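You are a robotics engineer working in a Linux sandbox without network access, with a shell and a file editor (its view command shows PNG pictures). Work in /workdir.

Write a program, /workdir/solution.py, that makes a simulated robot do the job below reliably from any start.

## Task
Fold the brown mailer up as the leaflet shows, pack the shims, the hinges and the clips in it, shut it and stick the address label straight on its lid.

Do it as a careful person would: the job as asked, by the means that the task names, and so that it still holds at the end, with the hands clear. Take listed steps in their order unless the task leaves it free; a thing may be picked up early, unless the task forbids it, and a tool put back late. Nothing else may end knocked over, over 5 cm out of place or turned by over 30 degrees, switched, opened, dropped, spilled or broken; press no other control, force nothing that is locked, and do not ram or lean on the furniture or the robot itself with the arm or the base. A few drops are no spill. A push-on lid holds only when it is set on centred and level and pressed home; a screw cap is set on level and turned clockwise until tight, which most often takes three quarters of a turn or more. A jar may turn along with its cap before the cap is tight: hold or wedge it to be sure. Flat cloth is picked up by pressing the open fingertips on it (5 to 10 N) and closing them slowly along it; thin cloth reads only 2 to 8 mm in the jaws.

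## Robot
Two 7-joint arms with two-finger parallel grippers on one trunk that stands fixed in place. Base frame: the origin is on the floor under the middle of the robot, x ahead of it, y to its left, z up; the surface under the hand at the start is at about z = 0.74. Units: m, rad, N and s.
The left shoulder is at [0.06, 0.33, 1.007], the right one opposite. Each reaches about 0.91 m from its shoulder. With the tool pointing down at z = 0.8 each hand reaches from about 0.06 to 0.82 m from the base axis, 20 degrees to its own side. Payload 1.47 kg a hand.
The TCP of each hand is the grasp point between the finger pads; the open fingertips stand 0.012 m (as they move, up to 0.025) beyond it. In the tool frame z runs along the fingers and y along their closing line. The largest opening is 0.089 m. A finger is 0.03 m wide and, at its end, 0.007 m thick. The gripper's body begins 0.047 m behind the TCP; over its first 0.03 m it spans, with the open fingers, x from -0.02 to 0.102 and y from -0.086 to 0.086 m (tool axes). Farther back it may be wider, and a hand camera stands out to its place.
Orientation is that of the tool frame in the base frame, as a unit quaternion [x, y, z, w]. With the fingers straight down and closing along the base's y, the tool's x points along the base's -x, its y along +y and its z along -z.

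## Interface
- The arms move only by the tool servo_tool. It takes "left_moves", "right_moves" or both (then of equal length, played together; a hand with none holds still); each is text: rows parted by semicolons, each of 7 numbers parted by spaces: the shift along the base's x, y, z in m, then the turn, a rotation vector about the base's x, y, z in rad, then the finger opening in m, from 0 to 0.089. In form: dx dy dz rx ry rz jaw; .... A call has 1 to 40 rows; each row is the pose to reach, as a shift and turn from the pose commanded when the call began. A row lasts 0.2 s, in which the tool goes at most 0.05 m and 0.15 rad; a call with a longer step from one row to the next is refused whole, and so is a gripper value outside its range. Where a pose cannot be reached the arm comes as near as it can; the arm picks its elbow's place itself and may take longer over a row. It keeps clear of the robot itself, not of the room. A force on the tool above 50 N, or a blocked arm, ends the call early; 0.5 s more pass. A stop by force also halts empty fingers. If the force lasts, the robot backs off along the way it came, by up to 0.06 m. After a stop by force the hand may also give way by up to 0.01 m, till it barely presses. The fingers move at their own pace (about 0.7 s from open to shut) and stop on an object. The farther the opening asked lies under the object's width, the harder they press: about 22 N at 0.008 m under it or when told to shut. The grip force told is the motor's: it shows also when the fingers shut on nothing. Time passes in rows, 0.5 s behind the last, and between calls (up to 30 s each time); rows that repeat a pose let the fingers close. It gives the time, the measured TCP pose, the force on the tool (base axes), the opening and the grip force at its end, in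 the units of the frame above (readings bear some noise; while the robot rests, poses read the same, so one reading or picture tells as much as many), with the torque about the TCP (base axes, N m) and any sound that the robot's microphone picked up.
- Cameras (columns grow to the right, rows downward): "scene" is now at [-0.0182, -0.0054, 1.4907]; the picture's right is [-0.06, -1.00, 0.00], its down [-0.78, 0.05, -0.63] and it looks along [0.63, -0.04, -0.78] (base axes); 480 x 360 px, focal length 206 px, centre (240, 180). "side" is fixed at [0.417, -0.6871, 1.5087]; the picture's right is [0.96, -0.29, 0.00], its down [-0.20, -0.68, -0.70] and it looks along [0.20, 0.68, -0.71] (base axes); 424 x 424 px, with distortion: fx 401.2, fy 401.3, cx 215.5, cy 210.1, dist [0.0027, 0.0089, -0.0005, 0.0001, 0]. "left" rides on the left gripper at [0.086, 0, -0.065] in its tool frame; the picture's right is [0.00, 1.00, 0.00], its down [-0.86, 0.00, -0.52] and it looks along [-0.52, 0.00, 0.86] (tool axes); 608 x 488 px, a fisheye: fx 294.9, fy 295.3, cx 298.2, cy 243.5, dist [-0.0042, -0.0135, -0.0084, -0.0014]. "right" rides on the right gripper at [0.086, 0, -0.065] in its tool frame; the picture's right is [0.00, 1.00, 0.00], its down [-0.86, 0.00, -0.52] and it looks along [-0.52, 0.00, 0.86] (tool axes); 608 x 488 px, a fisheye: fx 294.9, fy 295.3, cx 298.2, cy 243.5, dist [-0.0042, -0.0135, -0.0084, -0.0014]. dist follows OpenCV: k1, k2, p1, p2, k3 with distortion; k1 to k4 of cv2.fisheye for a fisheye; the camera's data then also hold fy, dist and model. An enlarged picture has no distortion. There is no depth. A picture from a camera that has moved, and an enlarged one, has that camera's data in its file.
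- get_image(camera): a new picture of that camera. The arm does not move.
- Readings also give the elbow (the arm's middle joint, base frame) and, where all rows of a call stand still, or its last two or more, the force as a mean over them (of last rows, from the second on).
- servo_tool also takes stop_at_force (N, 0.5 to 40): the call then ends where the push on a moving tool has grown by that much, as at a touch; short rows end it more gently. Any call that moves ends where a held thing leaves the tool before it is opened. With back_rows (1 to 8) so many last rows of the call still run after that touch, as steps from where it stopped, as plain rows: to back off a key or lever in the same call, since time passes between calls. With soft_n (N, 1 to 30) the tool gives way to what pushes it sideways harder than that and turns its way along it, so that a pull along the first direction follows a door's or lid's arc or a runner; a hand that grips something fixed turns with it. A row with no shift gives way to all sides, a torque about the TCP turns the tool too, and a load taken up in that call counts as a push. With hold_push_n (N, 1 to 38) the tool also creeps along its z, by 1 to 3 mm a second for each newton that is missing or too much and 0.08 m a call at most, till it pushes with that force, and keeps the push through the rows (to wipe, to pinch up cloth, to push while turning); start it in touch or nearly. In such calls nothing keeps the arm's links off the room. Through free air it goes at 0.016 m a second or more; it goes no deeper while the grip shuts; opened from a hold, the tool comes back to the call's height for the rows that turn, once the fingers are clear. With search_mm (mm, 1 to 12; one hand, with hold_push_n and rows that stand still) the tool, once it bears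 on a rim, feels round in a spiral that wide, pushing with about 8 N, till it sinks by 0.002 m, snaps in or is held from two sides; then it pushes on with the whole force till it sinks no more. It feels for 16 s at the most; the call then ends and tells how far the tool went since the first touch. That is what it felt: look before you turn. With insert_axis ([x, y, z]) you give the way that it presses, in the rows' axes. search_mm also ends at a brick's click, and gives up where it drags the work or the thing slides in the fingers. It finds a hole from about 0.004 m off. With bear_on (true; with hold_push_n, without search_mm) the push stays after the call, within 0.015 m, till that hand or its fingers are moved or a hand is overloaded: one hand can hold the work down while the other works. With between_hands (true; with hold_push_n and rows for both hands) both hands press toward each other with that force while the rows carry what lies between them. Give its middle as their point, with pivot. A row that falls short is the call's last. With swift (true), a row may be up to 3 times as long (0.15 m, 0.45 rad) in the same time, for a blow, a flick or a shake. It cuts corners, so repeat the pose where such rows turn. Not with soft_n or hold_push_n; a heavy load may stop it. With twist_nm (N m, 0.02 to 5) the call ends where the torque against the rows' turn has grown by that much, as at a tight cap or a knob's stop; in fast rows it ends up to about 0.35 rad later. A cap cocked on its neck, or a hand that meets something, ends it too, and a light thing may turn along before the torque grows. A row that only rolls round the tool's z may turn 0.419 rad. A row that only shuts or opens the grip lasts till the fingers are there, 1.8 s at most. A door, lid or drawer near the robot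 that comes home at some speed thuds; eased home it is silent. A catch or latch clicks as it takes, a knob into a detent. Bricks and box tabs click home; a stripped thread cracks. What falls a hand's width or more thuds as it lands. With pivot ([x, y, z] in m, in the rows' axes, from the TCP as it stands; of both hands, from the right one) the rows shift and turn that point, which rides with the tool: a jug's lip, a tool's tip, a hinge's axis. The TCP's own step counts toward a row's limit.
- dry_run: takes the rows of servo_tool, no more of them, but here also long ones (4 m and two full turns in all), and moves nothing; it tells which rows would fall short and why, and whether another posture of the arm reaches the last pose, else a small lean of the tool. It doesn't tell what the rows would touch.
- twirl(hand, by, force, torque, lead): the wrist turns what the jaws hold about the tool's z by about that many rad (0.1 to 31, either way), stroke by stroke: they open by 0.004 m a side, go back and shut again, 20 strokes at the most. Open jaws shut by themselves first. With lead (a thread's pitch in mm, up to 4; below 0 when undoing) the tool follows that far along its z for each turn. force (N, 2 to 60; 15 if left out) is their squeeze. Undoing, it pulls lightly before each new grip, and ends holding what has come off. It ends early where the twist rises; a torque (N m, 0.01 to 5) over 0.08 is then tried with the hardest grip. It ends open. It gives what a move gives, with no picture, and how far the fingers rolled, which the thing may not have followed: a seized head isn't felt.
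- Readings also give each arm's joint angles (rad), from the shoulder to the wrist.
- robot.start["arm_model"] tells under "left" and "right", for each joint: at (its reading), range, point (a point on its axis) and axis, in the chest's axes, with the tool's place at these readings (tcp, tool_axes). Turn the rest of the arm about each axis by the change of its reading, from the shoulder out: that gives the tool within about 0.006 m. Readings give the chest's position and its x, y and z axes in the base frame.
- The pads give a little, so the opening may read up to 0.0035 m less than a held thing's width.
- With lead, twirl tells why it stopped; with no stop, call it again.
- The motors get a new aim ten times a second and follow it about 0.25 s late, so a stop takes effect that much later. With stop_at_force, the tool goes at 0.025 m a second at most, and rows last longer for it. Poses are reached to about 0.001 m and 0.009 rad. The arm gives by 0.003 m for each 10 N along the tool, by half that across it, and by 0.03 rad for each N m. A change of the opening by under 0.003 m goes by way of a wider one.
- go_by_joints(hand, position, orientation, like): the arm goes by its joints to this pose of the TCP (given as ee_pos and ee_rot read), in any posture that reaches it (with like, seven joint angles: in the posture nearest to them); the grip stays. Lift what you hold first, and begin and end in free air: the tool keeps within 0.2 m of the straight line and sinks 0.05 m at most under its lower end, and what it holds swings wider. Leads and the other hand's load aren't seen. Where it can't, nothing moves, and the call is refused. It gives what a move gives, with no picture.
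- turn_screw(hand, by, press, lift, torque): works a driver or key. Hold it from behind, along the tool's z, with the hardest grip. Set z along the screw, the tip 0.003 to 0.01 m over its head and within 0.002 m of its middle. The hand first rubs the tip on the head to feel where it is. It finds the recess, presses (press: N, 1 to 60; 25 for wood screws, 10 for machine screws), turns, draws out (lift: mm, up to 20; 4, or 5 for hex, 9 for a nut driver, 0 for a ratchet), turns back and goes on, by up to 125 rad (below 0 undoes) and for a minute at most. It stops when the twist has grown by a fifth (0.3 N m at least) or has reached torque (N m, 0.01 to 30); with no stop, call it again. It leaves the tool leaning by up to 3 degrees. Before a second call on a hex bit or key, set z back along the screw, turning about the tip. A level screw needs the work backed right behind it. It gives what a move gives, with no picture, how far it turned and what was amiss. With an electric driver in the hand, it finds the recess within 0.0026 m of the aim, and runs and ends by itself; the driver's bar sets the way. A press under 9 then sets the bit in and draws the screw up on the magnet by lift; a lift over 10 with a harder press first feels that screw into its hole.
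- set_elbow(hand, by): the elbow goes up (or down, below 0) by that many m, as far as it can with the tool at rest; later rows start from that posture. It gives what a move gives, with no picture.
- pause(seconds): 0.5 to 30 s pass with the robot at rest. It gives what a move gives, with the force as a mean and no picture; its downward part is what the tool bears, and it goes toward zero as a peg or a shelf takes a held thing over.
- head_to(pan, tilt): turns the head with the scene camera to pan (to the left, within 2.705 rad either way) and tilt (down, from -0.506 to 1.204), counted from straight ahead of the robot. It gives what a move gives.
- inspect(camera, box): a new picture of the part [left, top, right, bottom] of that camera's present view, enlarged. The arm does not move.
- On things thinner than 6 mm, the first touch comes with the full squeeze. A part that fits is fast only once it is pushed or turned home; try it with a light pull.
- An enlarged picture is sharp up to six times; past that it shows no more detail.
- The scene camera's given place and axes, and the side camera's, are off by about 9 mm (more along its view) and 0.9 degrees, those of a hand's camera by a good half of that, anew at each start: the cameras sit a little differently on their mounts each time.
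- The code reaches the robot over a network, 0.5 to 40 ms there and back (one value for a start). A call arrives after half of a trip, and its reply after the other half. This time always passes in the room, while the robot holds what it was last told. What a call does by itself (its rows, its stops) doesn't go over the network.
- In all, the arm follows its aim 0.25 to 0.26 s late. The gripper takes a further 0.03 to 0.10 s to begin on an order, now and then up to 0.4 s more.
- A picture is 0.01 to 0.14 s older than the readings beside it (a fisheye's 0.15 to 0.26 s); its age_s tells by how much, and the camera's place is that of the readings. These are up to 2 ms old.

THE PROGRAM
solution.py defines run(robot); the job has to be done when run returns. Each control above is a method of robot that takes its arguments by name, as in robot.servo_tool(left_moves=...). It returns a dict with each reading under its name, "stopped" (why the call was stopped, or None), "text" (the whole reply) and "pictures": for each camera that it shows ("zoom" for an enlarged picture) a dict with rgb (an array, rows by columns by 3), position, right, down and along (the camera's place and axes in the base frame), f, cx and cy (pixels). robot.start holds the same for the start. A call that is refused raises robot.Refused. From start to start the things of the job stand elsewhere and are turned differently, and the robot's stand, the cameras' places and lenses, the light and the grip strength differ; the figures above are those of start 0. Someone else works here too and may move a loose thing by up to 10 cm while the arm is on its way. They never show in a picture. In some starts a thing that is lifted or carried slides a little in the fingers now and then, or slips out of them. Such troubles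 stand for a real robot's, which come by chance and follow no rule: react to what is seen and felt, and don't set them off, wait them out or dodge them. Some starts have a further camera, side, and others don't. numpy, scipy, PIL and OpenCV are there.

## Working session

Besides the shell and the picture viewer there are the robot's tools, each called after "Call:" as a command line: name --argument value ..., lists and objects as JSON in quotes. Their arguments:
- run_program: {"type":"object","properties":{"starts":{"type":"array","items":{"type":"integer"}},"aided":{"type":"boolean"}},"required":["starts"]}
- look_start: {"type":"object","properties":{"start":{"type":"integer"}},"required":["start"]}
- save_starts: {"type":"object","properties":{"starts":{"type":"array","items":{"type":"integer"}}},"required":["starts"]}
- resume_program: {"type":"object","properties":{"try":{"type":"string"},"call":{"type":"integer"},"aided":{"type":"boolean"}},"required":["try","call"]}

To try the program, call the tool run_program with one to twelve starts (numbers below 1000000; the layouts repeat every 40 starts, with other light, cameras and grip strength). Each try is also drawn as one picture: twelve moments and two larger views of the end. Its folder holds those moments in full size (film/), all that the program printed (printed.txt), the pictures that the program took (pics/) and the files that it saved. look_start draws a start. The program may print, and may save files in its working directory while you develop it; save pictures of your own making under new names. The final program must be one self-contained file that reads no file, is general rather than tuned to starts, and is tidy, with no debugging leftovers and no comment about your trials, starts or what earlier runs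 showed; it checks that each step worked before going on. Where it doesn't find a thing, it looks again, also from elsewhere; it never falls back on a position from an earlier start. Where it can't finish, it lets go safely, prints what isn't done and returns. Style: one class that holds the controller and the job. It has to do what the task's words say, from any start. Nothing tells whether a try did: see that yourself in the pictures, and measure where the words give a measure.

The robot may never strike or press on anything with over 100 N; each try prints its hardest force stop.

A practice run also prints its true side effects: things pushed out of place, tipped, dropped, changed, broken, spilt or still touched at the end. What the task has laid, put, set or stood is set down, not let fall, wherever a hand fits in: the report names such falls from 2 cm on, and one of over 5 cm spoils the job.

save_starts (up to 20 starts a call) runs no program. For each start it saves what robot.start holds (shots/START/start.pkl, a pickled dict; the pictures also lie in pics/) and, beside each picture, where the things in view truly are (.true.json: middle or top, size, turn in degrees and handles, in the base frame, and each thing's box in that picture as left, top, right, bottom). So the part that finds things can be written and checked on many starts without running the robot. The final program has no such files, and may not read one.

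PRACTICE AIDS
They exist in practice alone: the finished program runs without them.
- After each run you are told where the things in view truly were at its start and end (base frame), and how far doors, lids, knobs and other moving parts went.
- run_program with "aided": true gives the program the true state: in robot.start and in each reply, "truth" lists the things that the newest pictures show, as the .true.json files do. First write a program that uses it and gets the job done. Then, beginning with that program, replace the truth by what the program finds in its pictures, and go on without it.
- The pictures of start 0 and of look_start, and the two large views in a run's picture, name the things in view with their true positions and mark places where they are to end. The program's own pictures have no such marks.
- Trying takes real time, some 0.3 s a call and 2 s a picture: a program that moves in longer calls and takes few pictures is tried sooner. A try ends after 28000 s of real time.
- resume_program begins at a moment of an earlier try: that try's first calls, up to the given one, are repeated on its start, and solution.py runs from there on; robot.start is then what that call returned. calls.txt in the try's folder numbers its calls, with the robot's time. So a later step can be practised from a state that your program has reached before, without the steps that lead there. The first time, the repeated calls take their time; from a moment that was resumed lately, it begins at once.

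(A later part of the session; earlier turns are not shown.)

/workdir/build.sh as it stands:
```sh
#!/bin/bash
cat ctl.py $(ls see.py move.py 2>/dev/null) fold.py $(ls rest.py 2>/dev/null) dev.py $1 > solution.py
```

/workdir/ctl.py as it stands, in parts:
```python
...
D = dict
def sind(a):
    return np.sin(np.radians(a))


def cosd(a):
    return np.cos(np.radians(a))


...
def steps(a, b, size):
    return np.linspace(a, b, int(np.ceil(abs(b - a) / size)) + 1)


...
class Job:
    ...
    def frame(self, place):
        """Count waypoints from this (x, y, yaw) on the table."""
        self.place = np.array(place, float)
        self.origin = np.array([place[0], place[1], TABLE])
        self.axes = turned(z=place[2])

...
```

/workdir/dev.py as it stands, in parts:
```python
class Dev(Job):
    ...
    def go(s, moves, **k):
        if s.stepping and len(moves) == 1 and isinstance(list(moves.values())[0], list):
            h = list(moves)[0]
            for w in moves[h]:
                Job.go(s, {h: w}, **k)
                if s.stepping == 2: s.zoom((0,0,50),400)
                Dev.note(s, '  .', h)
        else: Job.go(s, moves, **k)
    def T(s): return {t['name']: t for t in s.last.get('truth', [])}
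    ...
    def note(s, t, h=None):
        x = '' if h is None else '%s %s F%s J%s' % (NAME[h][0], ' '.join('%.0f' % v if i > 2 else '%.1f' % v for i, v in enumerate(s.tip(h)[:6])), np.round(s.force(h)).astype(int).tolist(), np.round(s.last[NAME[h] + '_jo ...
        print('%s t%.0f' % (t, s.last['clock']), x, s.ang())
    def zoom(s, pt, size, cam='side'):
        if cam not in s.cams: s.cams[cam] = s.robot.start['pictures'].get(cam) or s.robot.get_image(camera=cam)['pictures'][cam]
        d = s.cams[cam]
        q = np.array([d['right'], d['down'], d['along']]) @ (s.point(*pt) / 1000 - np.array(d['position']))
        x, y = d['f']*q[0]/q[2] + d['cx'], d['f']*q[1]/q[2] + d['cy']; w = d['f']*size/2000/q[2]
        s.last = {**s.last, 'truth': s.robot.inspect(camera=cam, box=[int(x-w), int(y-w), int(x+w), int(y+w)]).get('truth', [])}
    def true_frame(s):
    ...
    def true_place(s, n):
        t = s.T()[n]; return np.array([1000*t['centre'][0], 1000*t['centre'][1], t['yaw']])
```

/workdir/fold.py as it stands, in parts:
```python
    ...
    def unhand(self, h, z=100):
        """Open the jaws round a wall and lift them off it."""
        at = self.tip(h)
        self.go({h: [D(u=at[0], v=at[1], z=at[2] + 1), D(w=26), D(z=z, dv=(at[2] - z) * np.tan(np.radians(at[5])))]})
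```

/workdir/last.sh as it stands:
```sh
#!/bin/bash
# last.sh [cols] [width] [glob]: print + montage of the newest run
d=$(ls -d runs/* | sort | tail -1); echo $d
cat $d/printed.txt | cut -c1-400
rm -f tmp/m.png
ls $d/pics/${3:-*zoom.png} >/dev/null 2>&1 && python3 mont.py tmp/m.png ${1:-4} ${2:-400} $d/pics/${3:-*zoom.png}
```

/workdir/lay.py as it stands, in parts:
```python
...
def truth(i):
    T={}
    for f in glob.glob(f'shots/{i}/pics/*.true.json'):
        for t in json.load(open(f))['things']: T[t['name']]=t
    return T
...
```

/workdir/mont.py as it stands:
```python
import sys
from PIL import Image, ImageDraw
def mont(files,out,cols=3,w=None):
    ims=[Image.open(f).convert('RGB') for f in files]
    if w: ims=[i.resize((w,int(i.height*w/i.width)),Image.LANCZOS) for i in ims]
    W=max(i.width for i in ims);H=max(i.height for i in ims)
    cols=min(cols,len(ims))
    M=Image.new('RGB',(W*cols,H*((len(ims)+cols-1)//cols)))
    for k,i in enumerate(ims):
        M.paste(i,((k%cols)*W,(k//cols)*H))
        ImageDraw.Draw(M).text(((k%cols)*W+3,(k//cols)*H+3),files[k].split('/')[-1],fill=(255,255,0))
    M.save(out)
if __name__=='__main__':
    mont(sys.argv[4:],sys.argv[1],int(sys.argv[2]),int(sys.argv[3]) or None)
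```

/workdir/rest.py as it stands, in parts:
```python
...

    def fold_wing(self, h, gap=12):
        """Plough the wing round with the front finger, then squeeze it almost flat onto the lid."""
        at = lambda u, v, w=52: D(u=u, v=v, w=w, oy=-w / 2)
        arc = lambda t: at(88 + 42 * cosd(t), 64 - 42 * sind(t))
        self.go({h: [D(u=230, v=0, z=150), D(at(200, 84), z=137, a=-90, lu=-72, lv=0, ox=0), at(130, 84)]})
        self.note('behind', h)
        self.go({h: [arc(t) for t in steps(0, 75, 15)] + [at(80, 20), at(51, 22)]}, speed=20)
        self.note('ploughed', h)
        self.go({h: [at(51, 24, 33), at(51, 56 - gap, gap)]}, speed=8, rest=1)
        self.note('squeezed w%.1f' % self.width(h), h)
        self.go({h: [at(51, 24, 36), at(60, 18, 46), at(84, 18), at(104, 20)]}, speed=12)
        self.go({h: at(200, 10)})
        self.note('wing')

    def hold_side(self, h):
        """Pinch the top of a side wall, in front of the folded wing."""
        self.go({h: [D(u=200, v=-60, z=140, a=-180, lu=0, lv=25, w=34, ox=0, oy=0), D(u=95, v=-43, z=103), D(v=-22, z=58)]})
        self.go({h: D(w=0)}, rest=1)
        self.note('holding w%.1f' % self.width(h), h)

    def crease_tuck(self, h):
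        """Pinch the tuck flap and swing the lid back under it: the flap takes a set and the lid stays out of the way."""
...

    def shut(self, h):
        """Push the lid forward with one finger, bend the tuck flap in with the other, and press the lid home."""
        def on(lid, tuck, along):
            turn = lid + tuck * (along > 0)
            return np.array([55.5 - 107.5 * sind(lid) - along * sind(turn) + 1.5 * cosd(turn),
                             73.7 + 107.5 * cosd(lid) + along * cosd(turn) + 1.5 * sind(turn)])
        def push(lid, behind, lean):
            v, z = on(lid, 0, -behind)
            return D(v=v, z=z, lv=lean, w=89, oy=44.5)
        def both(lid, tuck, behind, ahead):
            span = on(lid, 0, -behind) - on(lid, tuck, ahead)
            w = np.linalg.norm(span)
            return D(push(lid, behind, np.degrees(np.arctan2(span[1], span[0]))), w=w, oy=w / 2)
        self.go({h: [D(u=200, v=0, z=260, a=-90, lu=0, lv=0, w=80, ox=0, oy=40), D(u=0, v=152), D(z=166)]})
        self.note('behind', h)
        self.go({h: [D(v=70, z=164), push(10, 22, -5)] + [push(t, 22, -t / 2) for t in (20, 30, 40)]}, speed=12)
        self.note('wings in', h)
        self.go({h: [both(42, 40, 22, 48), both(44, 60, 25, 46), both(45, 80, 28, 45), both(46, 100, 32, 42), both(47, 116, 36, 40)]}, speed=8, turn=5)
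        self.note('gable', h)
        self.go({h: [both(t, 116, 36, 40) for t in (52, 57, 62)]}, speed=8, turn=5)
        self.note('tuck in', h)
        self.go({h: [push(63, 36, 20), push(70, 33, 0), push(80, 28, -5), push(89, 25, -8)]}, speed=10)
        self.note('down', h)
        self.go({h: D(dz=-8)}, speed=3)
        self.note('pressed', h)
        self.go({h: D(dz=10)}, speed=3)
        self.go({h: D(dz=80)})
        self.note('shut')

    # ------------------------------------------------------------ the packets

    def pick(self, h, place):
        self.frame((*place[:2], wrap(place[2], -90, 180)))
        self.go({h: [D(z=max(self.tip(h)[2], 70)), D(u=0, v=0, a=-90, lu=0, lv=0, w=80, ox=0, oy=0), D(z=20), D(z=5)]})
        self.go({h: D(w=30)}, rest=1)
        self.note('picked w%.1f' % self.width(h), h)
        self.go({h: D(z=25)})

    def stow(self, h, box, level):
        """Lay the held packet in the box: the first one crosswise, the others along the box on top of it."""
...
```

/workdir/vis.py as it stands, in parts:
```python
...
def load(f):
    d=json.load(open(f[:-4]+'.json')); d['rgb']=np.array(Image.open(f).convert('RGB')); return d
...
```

View /workdir/tmp/m.png

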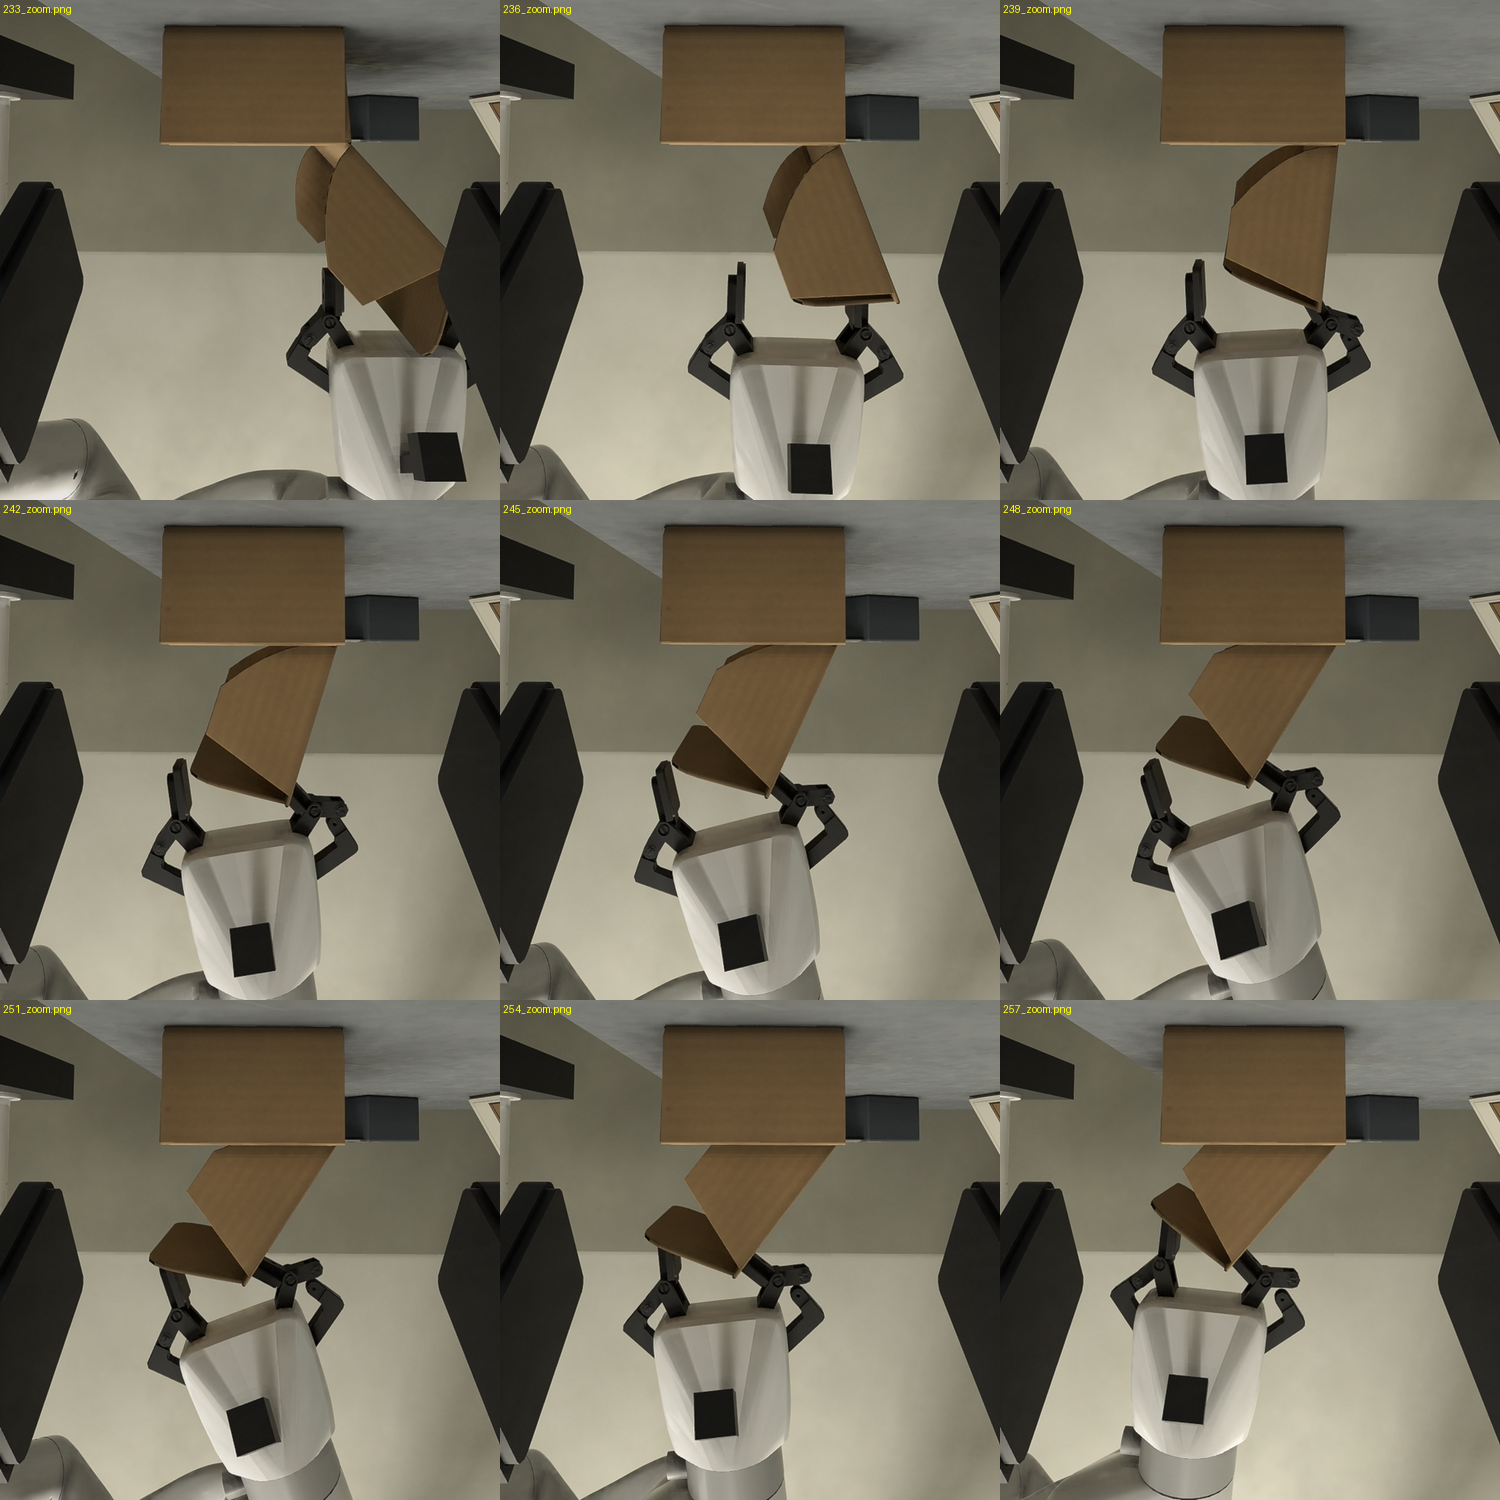

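```bash
cd /workdir
python3 - <<'EOF'
s=open('rest.py').read()
a=s.index('    def shut(self, h):'); b=s.index('    # ------------------------------------------------------------ the packets')
s=s[:a]+'''    def shut(self, h):
        """Push the lid over with one hand, while the other bends the tuck flap in behind the front wall."""
        def on(lid, tuck, along):
            turn = lid + tuck
            return (55.5 - 107.5 * sind(lid) - along * sind(turn) + 1.5 * cosd(turn),
                    73.7 + 107.5 * cosd(lid) + along * cosd(turn) + 1.5 * sind(turn))
        def push(lid):
            v, z = on(lid, 0, -27.5 * (lid > 0))
            return D(v=v, z=z - 27.5 * (lid <= 0))
        guide = lambda *at: D(zip('vz', on(*at)))
        self.go({h: [D(u=200, v=60, z=260, w=0), D(u=30, v=150, a=0, lu=-15, lv=0, ox=-15, oy=0), D(z=122)],
                 -h: [D(u=200, v=-100, z=200, w=0), D(u=10, v=-130, z=180, a=-90, lu=-15, lv=55, ox=0, oy=4)]})
        self.note('behind', h)
        self.go({h: [push(t) for t in steps(-45, 45, 10)]}, speed=15)
        self.note('wings in', h)
        self.go({-h: guide(45, 45, 45)})
        self.go({h: [push(t) for t in (45, 46, 48, 50)], -h: [guide(45, 60, 45), guide(46, 80, 45), guide(48, 100, 45), guide(50, 116, 45)]}, speed=10)
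        self.note('bent', -h)
        self.go({h: [push(55), push(63)], -h: [guide(55, 116, 42), guide(63, 113, 34)]}, speed=8)
        self.note('tuck in', -h)
        self.go({-h: [D(dv=-20, dz=8), D(u=60, v=-130, z=150)]})
        self.note('off', h)
        self.go({h: [push(t) for t in (70, 78, 86)]}, speed=10)
        self.note('down', h)
        self.go({h: push(97)}, speed=3)
        self.note('pressed', h)
        self.go({h: [push(86), D(z=160)]}, speed=20)
        self.note('shut')

'''+s[b:]
s=s.replace('def fold_wing(self, h, gap=12)','def fold_wing(self, h, gap=9)')
open('rest.py','w').write(s)
EOF
cat > e2.py <<'EOF'
def run(robot):
    s=Dev(robot); s.true_frame()
    s.only='wi','lid','tu'
    s.shut(R)
    s.go({R:D(u=250,a=-90,lu=0),L:D(u=250,z=200,lv=0,lu=0)})
    s.zoom((0,0,60),330,'scene'); s.last=robot.pause(seconds=5); s.note('end')
EOF
./build.sh e2.py
```

```text
(no output)
```

Call:
resume_program --try "059_start0" --call 181 --aided true

```text
start 0: the program ran to its end; ended at 359 s after 13 calls; force stops 0; side effects: none; picture: runs/061_start0/film.png
truly, at the start (base frame, m): brown mailer middle [0.518, -0.03, 0.741], turned -86.0 degrees; shims middle [0.638, 0.327, 0.748], turned 102.0 degrees; brown mailer inside top [0.522, -0.029, 0.743], turned -86.0 degrees; hinges middle [0.754, 0.154, 0.748], turned -61.0 degrees; clips middle [0.505, 0.257, 0.748], turned -161.0 degrees; address label middle [0.646, -0.402, 0.815], turned -117.0 degrees; brown mailer left inner wall middle [0.501, 0.182, 0.741], turned to 0.0 degrees (shut 90.0, open 0.0); brown mailer left wall top middle [0.504, 0.144, 0.741], turned to 0.0 degrees (shut 90.0, open 0.0); brown mailer left outer wall middle [0.507, 0.104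, 0.741], turned to -0.0 degrees (shut 90.0, open 0.0); brown mailer left front ear middle [0.419, 0.083, 0.741], turned to -0.0 degrees (shut 90.0, open 0.0); brown mailer right front ear middle [0.437, -0.156, 0.741], turned to -0.0 degrees (shut 90.0, open 0.0); brown mailer left back ear middle [0.598, 0.096, 0.741], turned to 0.0 degrees (shut 90.0, open 0.0); brown mailer right outer wall middle [0.528, -0.164, 0.741], turned to -0.0 degrees (shut 90.0, open 0.0); brown mailer right wall top middle [0.531, -0.203, 0.741], turned to 0.0 degrees (shut 90.0, open 0.0); brown mailer front wall middle [0.427, -0.037, 0.741], turned to 0.0 degrees (shut 90.0, open 0.0); brown mailer right inner wall middle [0.534, -0.242, 0.741], turned to 0.0 degrees (shut 90.0, open 0.0)
truly, at the end (base frame, m): brown mailer middle [0.421, 0.045, 0.741], turned -113.0 degrees; shims middle [0.421, 0.045, 0.783], turned 67.0 degrees; brown mailer inside top [0.425, 0.043, 0.743], turned -113.0 degrees; hinges middle [0.422, 0.045, 0.767], turned -112.0 degrees; clips middle [0.425, 0.044, 0.751], turned -23.0 degrees; address label middle [0.646, -0.402, 0.815], turned -117.0 degrees; brown mailer right lid wing middle [0.409, -0.047, 0.864], turned to 86.1 degrees (shut 90.0, open 0.0); brown mailer right wall top middle [0.384, -0.043, 0.813], turned to 91.6 degrees (shut 90.0, open 0.0); brown mailer right back ear middle [0.413, -0.055, 0.776], turned to 89.5 degrees (shut 90.0, open 0.0); brown mailer left lid wing middle [0.479, 0.119, 0.864], turned to 82.4 degrees (shut 90.0, open 0.0); brown mailer right outer wall middle [0.383, -0.046, 0.778], turned to 89.6 degrees (shut 90.0, open 0.0); brown mailer left wall top middle [0.458, 0.132, 0.814], turned to 82.4 degrees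 (shut 90.0, open 0.0); brown mailer right inner wall middle [0.386, -0.04, 0.778], turned to 87.8 degrees (shut 90.0, open 0.0); brown mailer lid middle [0.468, 0.025, 0.867], turned to 5.6 degrees (shut 90.0, open 0.0); brown mailer left front ear middle [0.429, 0.145, 0.777], turned to 89.5 degrees (shut 90.0, open 0.0); brown mailer tuck flap middle [0.436, 0.038, 0.935], turned to 58.8 degrees (shut 90.0, open 0.0)
truly, parts that move: brown mailer left inner wall turns from 90 (shut) to 0 (open) degrees: 0 at the start, 0 to 98.4 on the way, 97 at the end; brown mailer left wall top turns from 90 (shut) to 0 (open) degrees: 0 at the start, 0 to 82.4 on the way, 82.4 at the end; brown mailer left outer wall turns from 90 (shut) to 0 (open) degrees: -0 at the start, -0 to 90.1 on the way, 89.6 at the end; brown mailer left front ear turns from 90 (shut) to 0 (open) degrees: -0 at the start, -0 to 89.7 on the way, 89.5 at the end; brown mailer right front ear turns from 90 (shut) to 0 (open) degrees: -0 at the start, -0 to 90 on the way, 89.5 at the end; brown mailer left back ear turns from 90 (shut) to 0 (open) degrees: 0 at the start, 0 to 0 on the way, 0 at the end; brown mailer right outer wall turns from 90 (shut) to 0 (open) degrees: -0 at the start, -0 to 90.3 on the way, 89.6 at the end; brown mailer right wall top turns from 90 (shut) to 0 (open) degrees: 0 at the start, 0 to 93.4 on the way, 91.6 at the end
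behind t337 r 30.7 150.7 122.7 0 -15 0 F[0, 0, 0] J[0.9, 1.2, 0.1] b(0,0 y0 t0) tuF=59 li=-38 Rliwi=86 Lliwi=83 Lto=82
wings in t340 r 30.8 -0.5 130.5 0 -15 0 F[0, 2, 1] J[0.7, 0.9, 0.1] b(-3,-35 y-11 t0) li=23 tuF=59 Rliwi=86 Lliwi=82 Lto=82
bent t344 l 10.4 -39.6 98.9 -90 -15 55 F[0, 0, 0] J[-2.3, 0.6, 1.4] b(-4,-39 y-12 t0) li=23 tuF=59 Rliwi=86 Lliwi=82 Lto=82 Lin=97
tuck in t345 l 10.8 -44.1 90.4 -90 -15 55 F[0, 0, 0] J[-2.3, 0.6, 1.4] b(-8,-54 y-16 t0) li=21 Rliwi=86 tuF=59 Lliwi=82 Lto=82 Lin=97
off t346 r 30.6 -14.8 111.5 0 -15 0 F[0, 1, 1] J[0.7, 0.9, 0.1] b(-8,-54 y-16 t0) li=20 Rliwi=86 tuF=59 Lliwi=82 Lto=82
down t348 r 30.4 -23.6 83.0 0 -15 -0 F[0, 0, 6] J[0.8, 0.8, 0.0] b(-13,-70 y-21 t0) li=11 Rliwi=86 tuF=59 Lliwi=82 Lto=82
pressed t349 r 30.7 -24.5 65.2 0 -15 -0 F[1, 0, 1] J[0.8, 0.8, 0.0] b(-14,-71 y-22 t0) li=17 tuF=59 Rliwi=86 Lliwi=82
shut t351  b(-14,-71 y-22 t0) tuF=59 li=6 Rliwi=86 Lliwi=82 Lto=82 Lin=97
end t359  b(-14,-71 y-22 t0) Rliwi=86 Lliwi=82 Lto=82 li=6 tuF=59
```

```bash
cd /workdir && python3 - <<'EOF'
s=open('rest.py').read()
s=s.replace("""-h: [D(u=200, v=-100, z=200, w=0), D(u=10, v=-130, z=180, a=-90, lu=-15, lv=55, ox=0, oy=4)]})
        self.note('behind', h)
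        self.go({h: [push(t) for t in steps(-45, 45, 10)]}, speed=15)
        self.note('wings in', h)
        self.go({-h: guide(45, 45, 45)})
""","""-h: [D(u=200, v=-100, z=200, w=0), D(u=10, v=-100, z=80, a=-90, lu=-15, lv=55, ox=0, oy=4), D(v=-59, z=45)]})
        self.note('behind', h)
        self.go({h: [push(t) for t in steps(-45, 15, 10)]}, speed=15)
        self.note('15', h)
        self.go({h: [push(t) for t in (22, 29, 36)]}, speed=8)
        self.note('wings in', h)
        self.go({-h: [D(v=-115, z=85), D(v=-110, z=160), guide(36, 45, 48)]})
""").replace("(45, 46, 48, 50)], -h: [guide(45, 60, 45), guide(46, 80, 45)","(40, 44, 48, 50)], -h: [guide(40, 60, 48), guide(44, 80, 46)")
s=s.replace('gap=9','gap=8')
open('rest.py','w').write(s)
EOF
cat > e2.py <<'EOF'
def run(robot):
    s=Dev(robot); s.true_frame(); s.jaw[L]=0
    s.only='wi','lid','tu'
    s.fold_wing(R)
    s.hold_side(R)
    s.unhand(L); s.true_frame()
    s.fold_wing(L,6)
    s.crease_tuck(L)
    s.go({L:D(u=200,v=0,z=250,lv=0)})
    s.unhand(R,120); s.go({R:D(u=300,v=-30,z=200,a=-90,lv=0)})
    N=s.note; s.note=lambda *a: None
    for level,n in enumerate(('clips','hinges','shims')):
        s.true_frame(); box=s.place
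        s.pick(L,s.true_place(n))
        s.stow(L,box,level)
    s.note=N
    s.go({L:D(u=300,z=200)})
    s.true_frame()
    s.shut(R)
    s.go({R:D(u=250,a=-90,lu=0),L:D(u=250,z=200,lv=0,lu=0)})
    s.zoom((0,0,60),330,'scene'); s.last=robot.pause(seconds=5); s.note('end')
EOF
./build.sh e2.py
```

```text
(no output)
```

Call:
resume_program --try "059_start0" --call 139 --aided true

```text
start 0: the program ran to its end; ended at 361 s after 56 calls; force stops 0; side effects: none; picture: runs/062_start0/film.png
truly, at the start (base frame, m): brown mailer middle [0.518, -0.03, 0.741], turned -86.0 degrees; shims middle [0.638, 0.327, 0.748], turned 102.0 degrees; brown mailer inside top [0.522, -0.029, 0.743], turned -86.0 degrees; hinges middle [0.754, 0.154, 0.748], turned -61.0 degrees; clips middle [0.505, 0.257, 0.748], turned -161.0 degrees; address label middle [0.646, -0.402, 0.815], turned -117.0 degrees; brown mailer left inner wall middle [0.501, 0.182, 0.741], turned to 0.0 degrees (shut 90.0, open 0.0); brown mailer left wall top middle [0.504, 0.144, 0.741], turned to 0.0 degrees (shut 90.0, open 0.0); brown mailer left outer wall middle [0.507, 0.104, 0.741], turned to -0.0 degrees (shut 90.0, open 0.0); brown mailer left front ear middle [0.419, 0.083, 0.741], turned to -0.0 degrees (shut 90.0, open 0.0); brown mailer right front ear middle [0.437, -0.156, 0.741], turned to -0.0 degrees (shut 90.0, open 0.0); brown mailer left back ear middle [0.598, 0.096, 0.741], turned to 0.0 degrees (shut 90.0, open 0.0); brown mailer right outer wall middle [0.528, -0.164, 0.741], turned to -0.0 degrees (shut 90.0, open 0.0); brown mailer right wall top middle [0.531, -0.203, 0.741], turned to 0.0 degrees (shut 90.0, open 0.0); brown mailer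 front wall middle [0.427, -0.037, 0.741], turned to 0.0 degrees (shut 90.0, open 0.0); brown mailer right inner wall middle [0.534, -0.242, 0.741], turned to 0.0 degrees (shut 90.0, open 0.0)
truly, at the end (base frame, m): brown mailer middle [0.499, 0.028, 0.741], turned -95.0 degrees; shims middle [0.499, 0.028, 0.783], turned 85.0 degrees; brown mailer inside top [0.503, 0.028, 0.743], turned -95.0 degrees; hinges middle [0.497, 0.028, 0.767], turned -95.0 degrees; address label middle [0.646, -0.402, 0.815], turned -117.0 degrees; brown mailer right wall top middle [0.49, -0.067, 0.813], turned to 91.5 degrees (shut 90.0, open 0.0); brown mailer right outer wall middle [0.489, -0.07, 0.778], turned to 89.6 degrees (shut 90.0, open 0.0); brown mailer right front ear middle [0.457, -0.063, 0.778], turned to 89.5 degrees (shut 90.0, open 0.0); brown mailer right lid wing middle [0.495, -0.059, 0.785], turned to 89.2 degrees (shut 90.0, open 0.0); brown mailer right inner wall middle [0.49, -0.063, 0.778], turned to 87.9 degrees (shut 90.0, open 0.0); brown mailer right back ear middle [0.521, -0.07, 0.777], turned to 89.5 degrees (shut 90.0, open 0.0); brown mailer lid middle [0.502, 0.028, 0.811], turned to 93.9 degrees (shut 90.0, open 0.0); brown mailer left wall top middle [0.508, 0.123, 0.814], turned to 82.3 degrees (shut 90.0, open 0.0); brown mailer left front ear middle [0.475, 0.126, 0.778], turned to 89.5 degrees (shut 90.0, open 0.0); brown mailer tuck flap middle [0.448, 0.033, 0.776], turned to 85.4 degrees (shut 90.0, open 0.0); brown mailer front wall middle [0.441, 0.034, 0.777], turned to 85.9 degrees (shut 90.0, open 0.0)
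truly, parts that move: brown mailer left inner wall turns from 90 (shut) to 0 (open) degrees: 0 at the start, 0 to 98.4 on the way, 97.1 at the end; brown mailer left wall top turns from 90 (shut) to 0 (open) degrees: 0 at the start, 0 to 82.3 on the way, 82.3 at the end; brown mailer left outer wall turns from 90 (shut) to 0 (open) degrees: -0 at the start, -0 to 90 on the way, 89.6 at the end; brown mailer left front ear turns from 90 (shut) to 0 (open) degrees: -0 at the start, -0 to 89.6 on the way, 89.5 at the end; brown mailer right front ear turns from 90 (shut) to 0 (open) degrees: -0 at the start, -0 to 89.9 on the way, 89.5 at the end; brown mailer left back ear turns from 90 (shut) to 0 (open) degrees: 0 at the start, 0 to 0 on the way, 0 at the end; brown mailer right outer wall turns from 90 (shut) to 0 (open) degrees: -0 at the start, -0 to 90.3 on the way, 89.6 at the end; brown mailer right wall top turns from 90 (shut) to 0 (open) degrees: 0 at the start, 0 to 93.2 on the way, 91.5 at the end
behind t234 r 129.0 85.4 136.0 -90 -72 0 F[0, 0, 1] J[0.1, 0.7, -1.7] b(1,0 y0 t0) Lin=98 Lto=82
ploughed t237 r 51.5 20.2 136.4 -90 -72 -0 F[1, -1, 1] J[0.1, 0.4, -1.7] b(1,0 y0 t0) Lin=98 Rliwi=141 Lto=82
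squeezed w8.8 t238 r 50.8 46.5 136.2 -90 -72 -0 F[1, 0, 0] J[0.1, 0.4, -1.7] b(2,-1 y0 t0) Lin=98 Rliwi=172 Lto=82
wing t241  b(2,0 y0 t0) Lin=98 Lto=82 Rliwi=89
holding w9.7 t248 r 95.9 -20.1 56.2 -180 0 25 F[3, 0, 1] J[-0.7, 0.2, -1.9] b(1,0 y0 t0) Lin=98 Lto=82 Rliwi=89
behind t254 l 131.0 84.6 137.3 -90 -72 -0 F[0, -1, 0] J[0.9, 1.2, -2.3] b(-1,-0 y0 t0) Rliwi=89 Lto=82
ploughed t256 l 50.5 20.5 137.0 -90 -72 -0 F[2, 0, 0] J[1.1, 1.0, -2.4] b(0,0 y0 t1) Lliwi=141 Rliwi=89 Lto=82
squeezed w8.8 t258 l 50.0 48.7 137.0 -90 -72 -0 F[2, 1, 1] J[1.1, 1.0, -2.4] b(0,-1 y0 t0) Lliwi=172 Rliwi=89 Lto=82
wing t261  b(-1,-1 y0 t0) Rliwi=89 Lliwi=88 Lto=82
tuck w2.8 t266 l 23.9 53.9 214.3 -90 0 -0 F[0, 0, 0] J[-0.5, 1.3, -0.8] b(0,-1 y0 t0) Rliwi=89 Lliwi=88
bent t268 l 24.9 146.2 115.0 -90 0 36 F[0, 5, 4] J[-1.4, 0.7, -0.1] b(-1,-3 y0 t0) tuF=118 li=-76 Lliwi=88 Rliwi=89
eased t270 l 24.4 127.2 176.6 -90 -0 20 F[1, 3, 2] J[-1.0, 1.0, -0.5] b(-1,-2 y0 t0) tuF=68 li=-44 Lliwi=88 Rliwi=89
tuck rest t272  b(0,-1 y0 t0) tuF=59 Rliwi=88 Lliwi=88 li=-38
behind t336 r 28.3 149.8 121.3 -0 -15 -0 F[0, 0, 0] J[0.8, 1.2, 0.1] b(-0,1 y0 t0) tuF=59 li=-38 Rliwi=88 Lin=97 Lto=82
15 t340 r 29.3 36.0 151.5 -0 -15 -1 F[0, 0, 0] J[0.7, 1.0, 0.1] b(-0,1 y0 t0) li=21 tuF=59 Rliwi=88 Lin=97 Lto=82
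wings in t341 r 29.7 10.0 138.8 -0 -15 -0 F[0, 2, 2] J[0.7, 1.0, 0.1] b(-0,1 y0 t0) li=38 tuF=59 Rliwi=88 Lin=97 Lto=82
bent t346 l 9.6 -38.8 99.0 -90 -15 55 F[1, -1, 0] J[-2.3, 0.5, 1.4] b(1,8 y-4 t0) tuF=108 li=53 Rliwi=88 Lliwi=88 Lto=82 Lin=97
tuck in t347 l 8.7 -44.3 89.0 -90 -15 55 F[0, 0, 0] J[-2.4, 0.6, 1.5] b(1,8 y-4 t0) tuF=102 li=65 Rliwi=89 Lliwi=89 Lto=82
off t348 r 29.6 -14.9 111.4 -0 -15 -0 F[0, 1, 1] J[0.7, 0.9, 0.1] b(1,8 y-4 t0) li=65 tuF=102 Rliwi=89 Lliwi=89
down t350 r 30.1 -24.5 80.3 -0 -15 -0 F[-1, 0, 1] J[0.8, 0.8, 0.0] b(1,8 y-4 t0) li=87 Rliwi=89 tuF=92 Lto=82
pressed t351 r 30.0 -22.3 72.2 -0 -16 0 F[3, -4, 13] J[0.8, 0.8, 0.0] b(1,8 y-4 t0) li=94 Rliwi=89 tuF=86 Lto=82
shut t353  b(1,8 y-4 t0) li=94 Rliwi=89 tuF=85 Lto=82
end t361  b(1,8 y-4 t0) Rliwi=89 li=94 Lto=82 tuF=85
```

```bash
cd /workdir && tail -4 runs/062_start0/calls.txt
python3 - <<'EOF'
s=open('rest.py').read()
s=s.replace("v, z = on(lid, 0, -27.5 * (lid > 0))","v, z = on(lid, 0, -np.interp(lid, [15, 40, 63, 80], [27.5, 60, 60, 27.5]) * (lid > 0))")
open('rest.py','w').write(s)
EOF
python3 - <<'EOF'
import json
for t in json.load(open([f for f in __import__('glob').glob('shots/0/pics/*scene.true.json')][0])) if True else []:
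    pass
print(open([f for f in __import__('glob').glob('shots/0/pics/*side.true.json')][0]).read()[:100])
import lay
print(lay.truth(0).get('address label') if isinstance(lay.truth(0),dict) else [t for t in lay.truth(0) if 'label' in t['name']])
EOF
cat > e2.py <<'EOF'
def run(robot):
    s=Dev(robot); lab=s.true_place('address label'); print(s.T()['address label'])
    s.frame(lab)
    def shot(size=200):
        s.cams={}; s.zoom((0,0,75),size,'right'); s.note('.',R)
    s.go({R:[D(z=250),D(u=0,v=-20,a=-180,lu=0,lv=0,w=89,ox=0,oy=0),D(z=170)]}); shot(220)
    s.go({R:[D(v=-120,z=130,lv=40)]}); shot(220)
    s.go({R:[D(v=-40,u=-160,z=150,lv=0,a=-90),D(z=110,lu=30)]}); shot(220)
    s.zoom((0,0,75),200,'side')
EOF
./build.sh e2.py
```

```text
192 355.8 s servo_tool
193 355.8 s get_image
194 355.9 s inspect
195 361.4 s pause
{"time_s": 0.0, "things": [{"name": "brown mailer", "centre": [0.518, -0.03, 0.741], "size": [0.196,
{'name': 'address label', 'centre': [0.646, -0.402, 0.815], 'size': [0.09, 0.07, 0.0], 'yaw': -117.0, 'tilt': 0, 'foot_top_z': [0.815, 0.816], 'box': [-15, 279, 15, 323]}
```

Call:
resume_program --try "062_start0" --call 195 --aided true

```text
start 0: the program ran to its end; ended at 371 s after 11 calls; force stops 0; side effects: none; picture: runs/063_start0/film.png
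truly, at the start (base frame, m): brown mailer middle [0.518, -0.03, 0.741], turned -86.0 degrees; shims middle [0.638, 0.327, 0.748], turned 102.0 degrees; brown mailer inside top [0.522, -0.029, 0.743], turned -86.0 degrees; hinges middle [0.754, 0.154, 0.748], turned -61.0 degrees; clips middle [0.505, 0.257, 0.748], turned -161.0 degrees; address label middle [0.646, -0.402, 0.815], turned -117.0 degrees; brown mailer left inner wall middle [0.501, 0.182, 0.741], turned to 0.0 degrees (shut 90.0, open 0.0); brown mailer left wall top middle [0.504, 0.144, 0.741], turned to 0.0 degrees (shut 90.0, open 0.0); brown mailer left outer wall middle [0.507, 0.104, 0.741], turned to -0.0 degrees (shut 90.0, open 0.0); brown mailer left front ear middle [0.419, 0.083, 0.741], turned to -0.0 degrees (shut 90.0, open 0.0); brown mailer right front ear middle [0.437, -0.156, 0.741], turned to -0.0 degrees (shut 90.0, open 0.0); brown mailer left back ear middle [0.598, 0.096, 0.741], turned to 0.0 degrees (shut 90.0, open 0.0); brown mailer right outer wall middle [0.528, -0.164, 0.741], turned to -0.0 degrees (shut 90.0, open 0.0); brown mailer right wall top middle [0.531, -0.203, 0.741], turned to 0.0 degrees (shut 90.0, open 0.0); brown mailer front wall middle [0.427, -0.037, 0.741], turned to 0.0 degrees (shut 90.0, open 0.0); brown mailer right inner wall middle [0.534, -0.242, 0.741], turned to 0.0 degrees (shut 90.0, open 0.0)
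truly, at the end (base frame, m): brown mailer middle [0.499, 0.028, 0.741], turned -95.0 degrees; shims middle [0.499, 0.028, 0.783], turned 85.0 degrees; hinges middle [0.497, 0.028, 0.767], turned -95.0 degrees; address label middle [0.646, -0.402, 0.815], turned -117.0 degrees; label feeder middle [0.689, -0.424, 0.777], turned -117.0 degrees; brown mailer right wall top middle [0.49, -0.067, 0.813], turned to 91.5 degrees (shut 90.0, open 0.0); brown mailer left wall top middle [0.508, 0.123, 0.814], turned to 82.3 degrees (shut 90.0, open 0.0); brown mailer right outer wall middle [0.489, -0.07, 0.778], turned to 89.6 degrees (shut 90.0, open 0.0); brown mailer left front ear middle [0.475, 0.126, 0.778], turned to 89.5 degrees (shut 90.0, open 0.0); brown mailer right lid wing middle [0.495, -0.059, 0.785], turned to 89.2 degrees (shut 90.0, open 0.0); brown mailer right inner wall middle [0.49, -0.063, 0.778], turned to 87.9 degrees (shut 90.0, open 0.0); leaflet middle [0.961, -0.182, 0.873], turned -96.0 degrees; brown mailer left outer wall middle [0.508, 0.126, 0.778], turned to 89.6 degrees (shut 90.0, open 0.0); brown mailer left inner wall middle [0.507, 0.119, 0.779], turned to 97.1 degrees (shut 90.0, open 0.0); brown mailer back wall middle [0.555, 0.023, 0.778], turned to 88.6 degrees (shut 90.0, open 0.0); brown mailer front wall middle [0.441, 0.034, 0.777], turned to 85.9 degrees (shut 90.0, open 0.0)
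truly, parts that move: brown mailer left inner wall turns from 90 (shut) to 0 (open) degrees: 0 at the start, 0 to 98.4 on the way, 97.1 at the end; brown mailer left wall top turns from 90 (shut) to 0 (open) degrees: 0 at the start, 0 to 82.3 on the way, 82.3 at the end; brown mailer left outer wall turns from 90 (shut) to 0 (open) degrees: -0 at the start, -0 to 90 on the way, 89.6 at the end; brown mailer left front ear turns from 90 (shut) to 0 (open) degrees: -0 at the start, -0 to 89.6 on the way, 89.5 at the end; brown mailer right front ear turns from 90 (shut) to 0 (open) degrees: -0 at the start, -0 to 89.9 on the way, 89.5 at the end; brown mailer left back ear turns from 90 (shut) to 0 (open) degrees: 0 at the start, 0 to 0 on the way, 0 at the end; brown mailer right outer wall turns from 90 (shut) to 0 (open) degrees: -0 at the start, -0 to 90.3 on the way, 89.6 at the end; brown mailer right wall top turns from 90 (shut) to 0 (open) degrees: 0 at the start, 0 to 93.2 on the way, 91.5 at the end
{'name': 'address label', 'centre': [0.646, -0.402, 0.815], 'size': [0.09, 0.07, 0.0], 'yaw': -117.0, 'tilt': 0, 'foot_top_z': [0.815, 0.816]}
. t364 r -1.0 -19.0 170.5 -180 0 0 F[0, 0, 1] J[-0.7, 1.3, -2.3] b(-316,-326 y22 t0) Lto=82 LFE=90 Lou=90 Lin=97 Lliwi=89 F=86 tuF=85 li=94 Rto=92
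. t367 r 0.1 -119.0 130.0 -180 -0 40 F[0, 0, 1] J[-1.6, 0.4, -1.3] b(-316,-326 y22 t0) Lto=82 LFE=90 Lou=90 Lin=97 Rto=92 Lliwi=89 Rou=90 Rin=88 Rliwi=89
. t371 r -159.7 -41.0 108.5 -90 30 -0 F[1, -1, 0] J[0.2, 1.8, -1.0] b(-316,-326 y22 t0) Rto=92 Lto=82 Rou=90 LFE=90 Rliwi=89 Rin=88 Lou=90 Lin=97
```

```bash
cd /workdir && ./last.sh 2 640 >/dev/null
```

```text
(no output)
```

View /workdir/tmp/m.png

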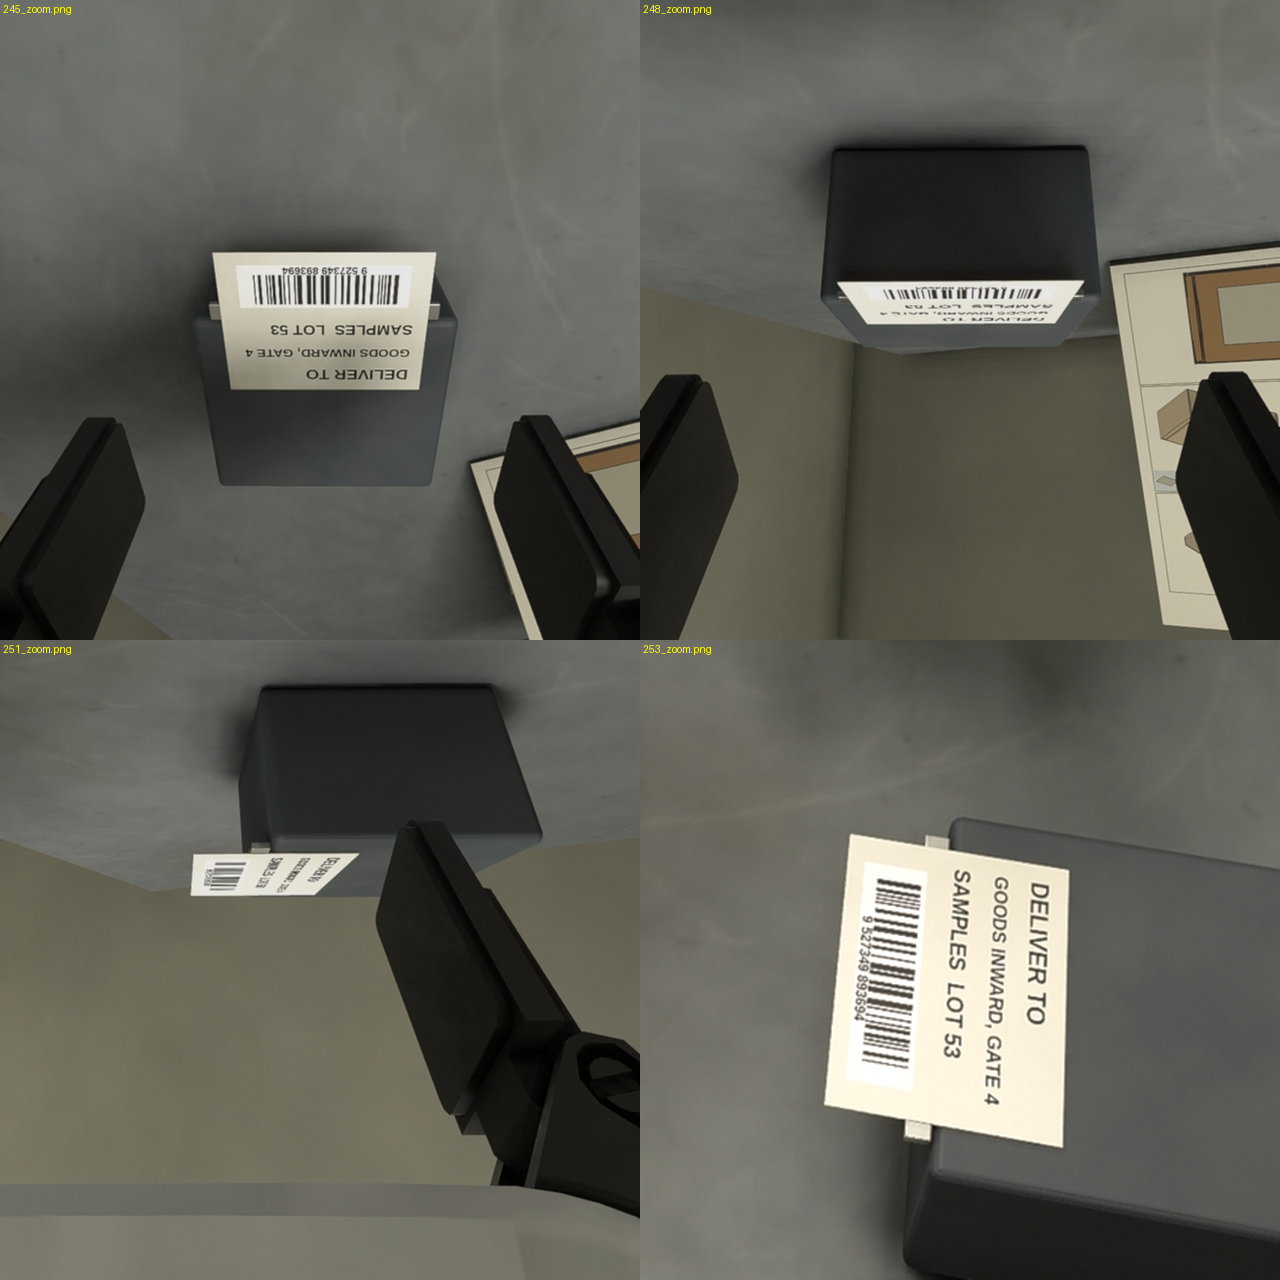

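```bash
cd /workdir && python3 - <<'EOF'
from PIL import Image
im=Image.open('runs/062_start0/film.png'); print(im.size)
W,H=im.size
im.crop((0,int(H*0.55),W,H)).save('tmp/a.png')
EOF
ls runs/00[1-3]*/pics/*zoom.png; python3 mont.py tmp/m.png 1 900 tmp/a.png runs/062_start0/pics/*zoom.png
```

```text
(1280, 1000)
runs/003_start0/pics/001_zoom.png
runs/003_start0/pics/002_zoom.png
runs/003_start0/pics/003_zoom.png
runs/003_start0/pics/004_zoom.png
runs/003_start0/pics/005_zoom.png
runs/003_start0/pics/006_zoom.png
runs/003_start0/pics/007_zoom.png
```

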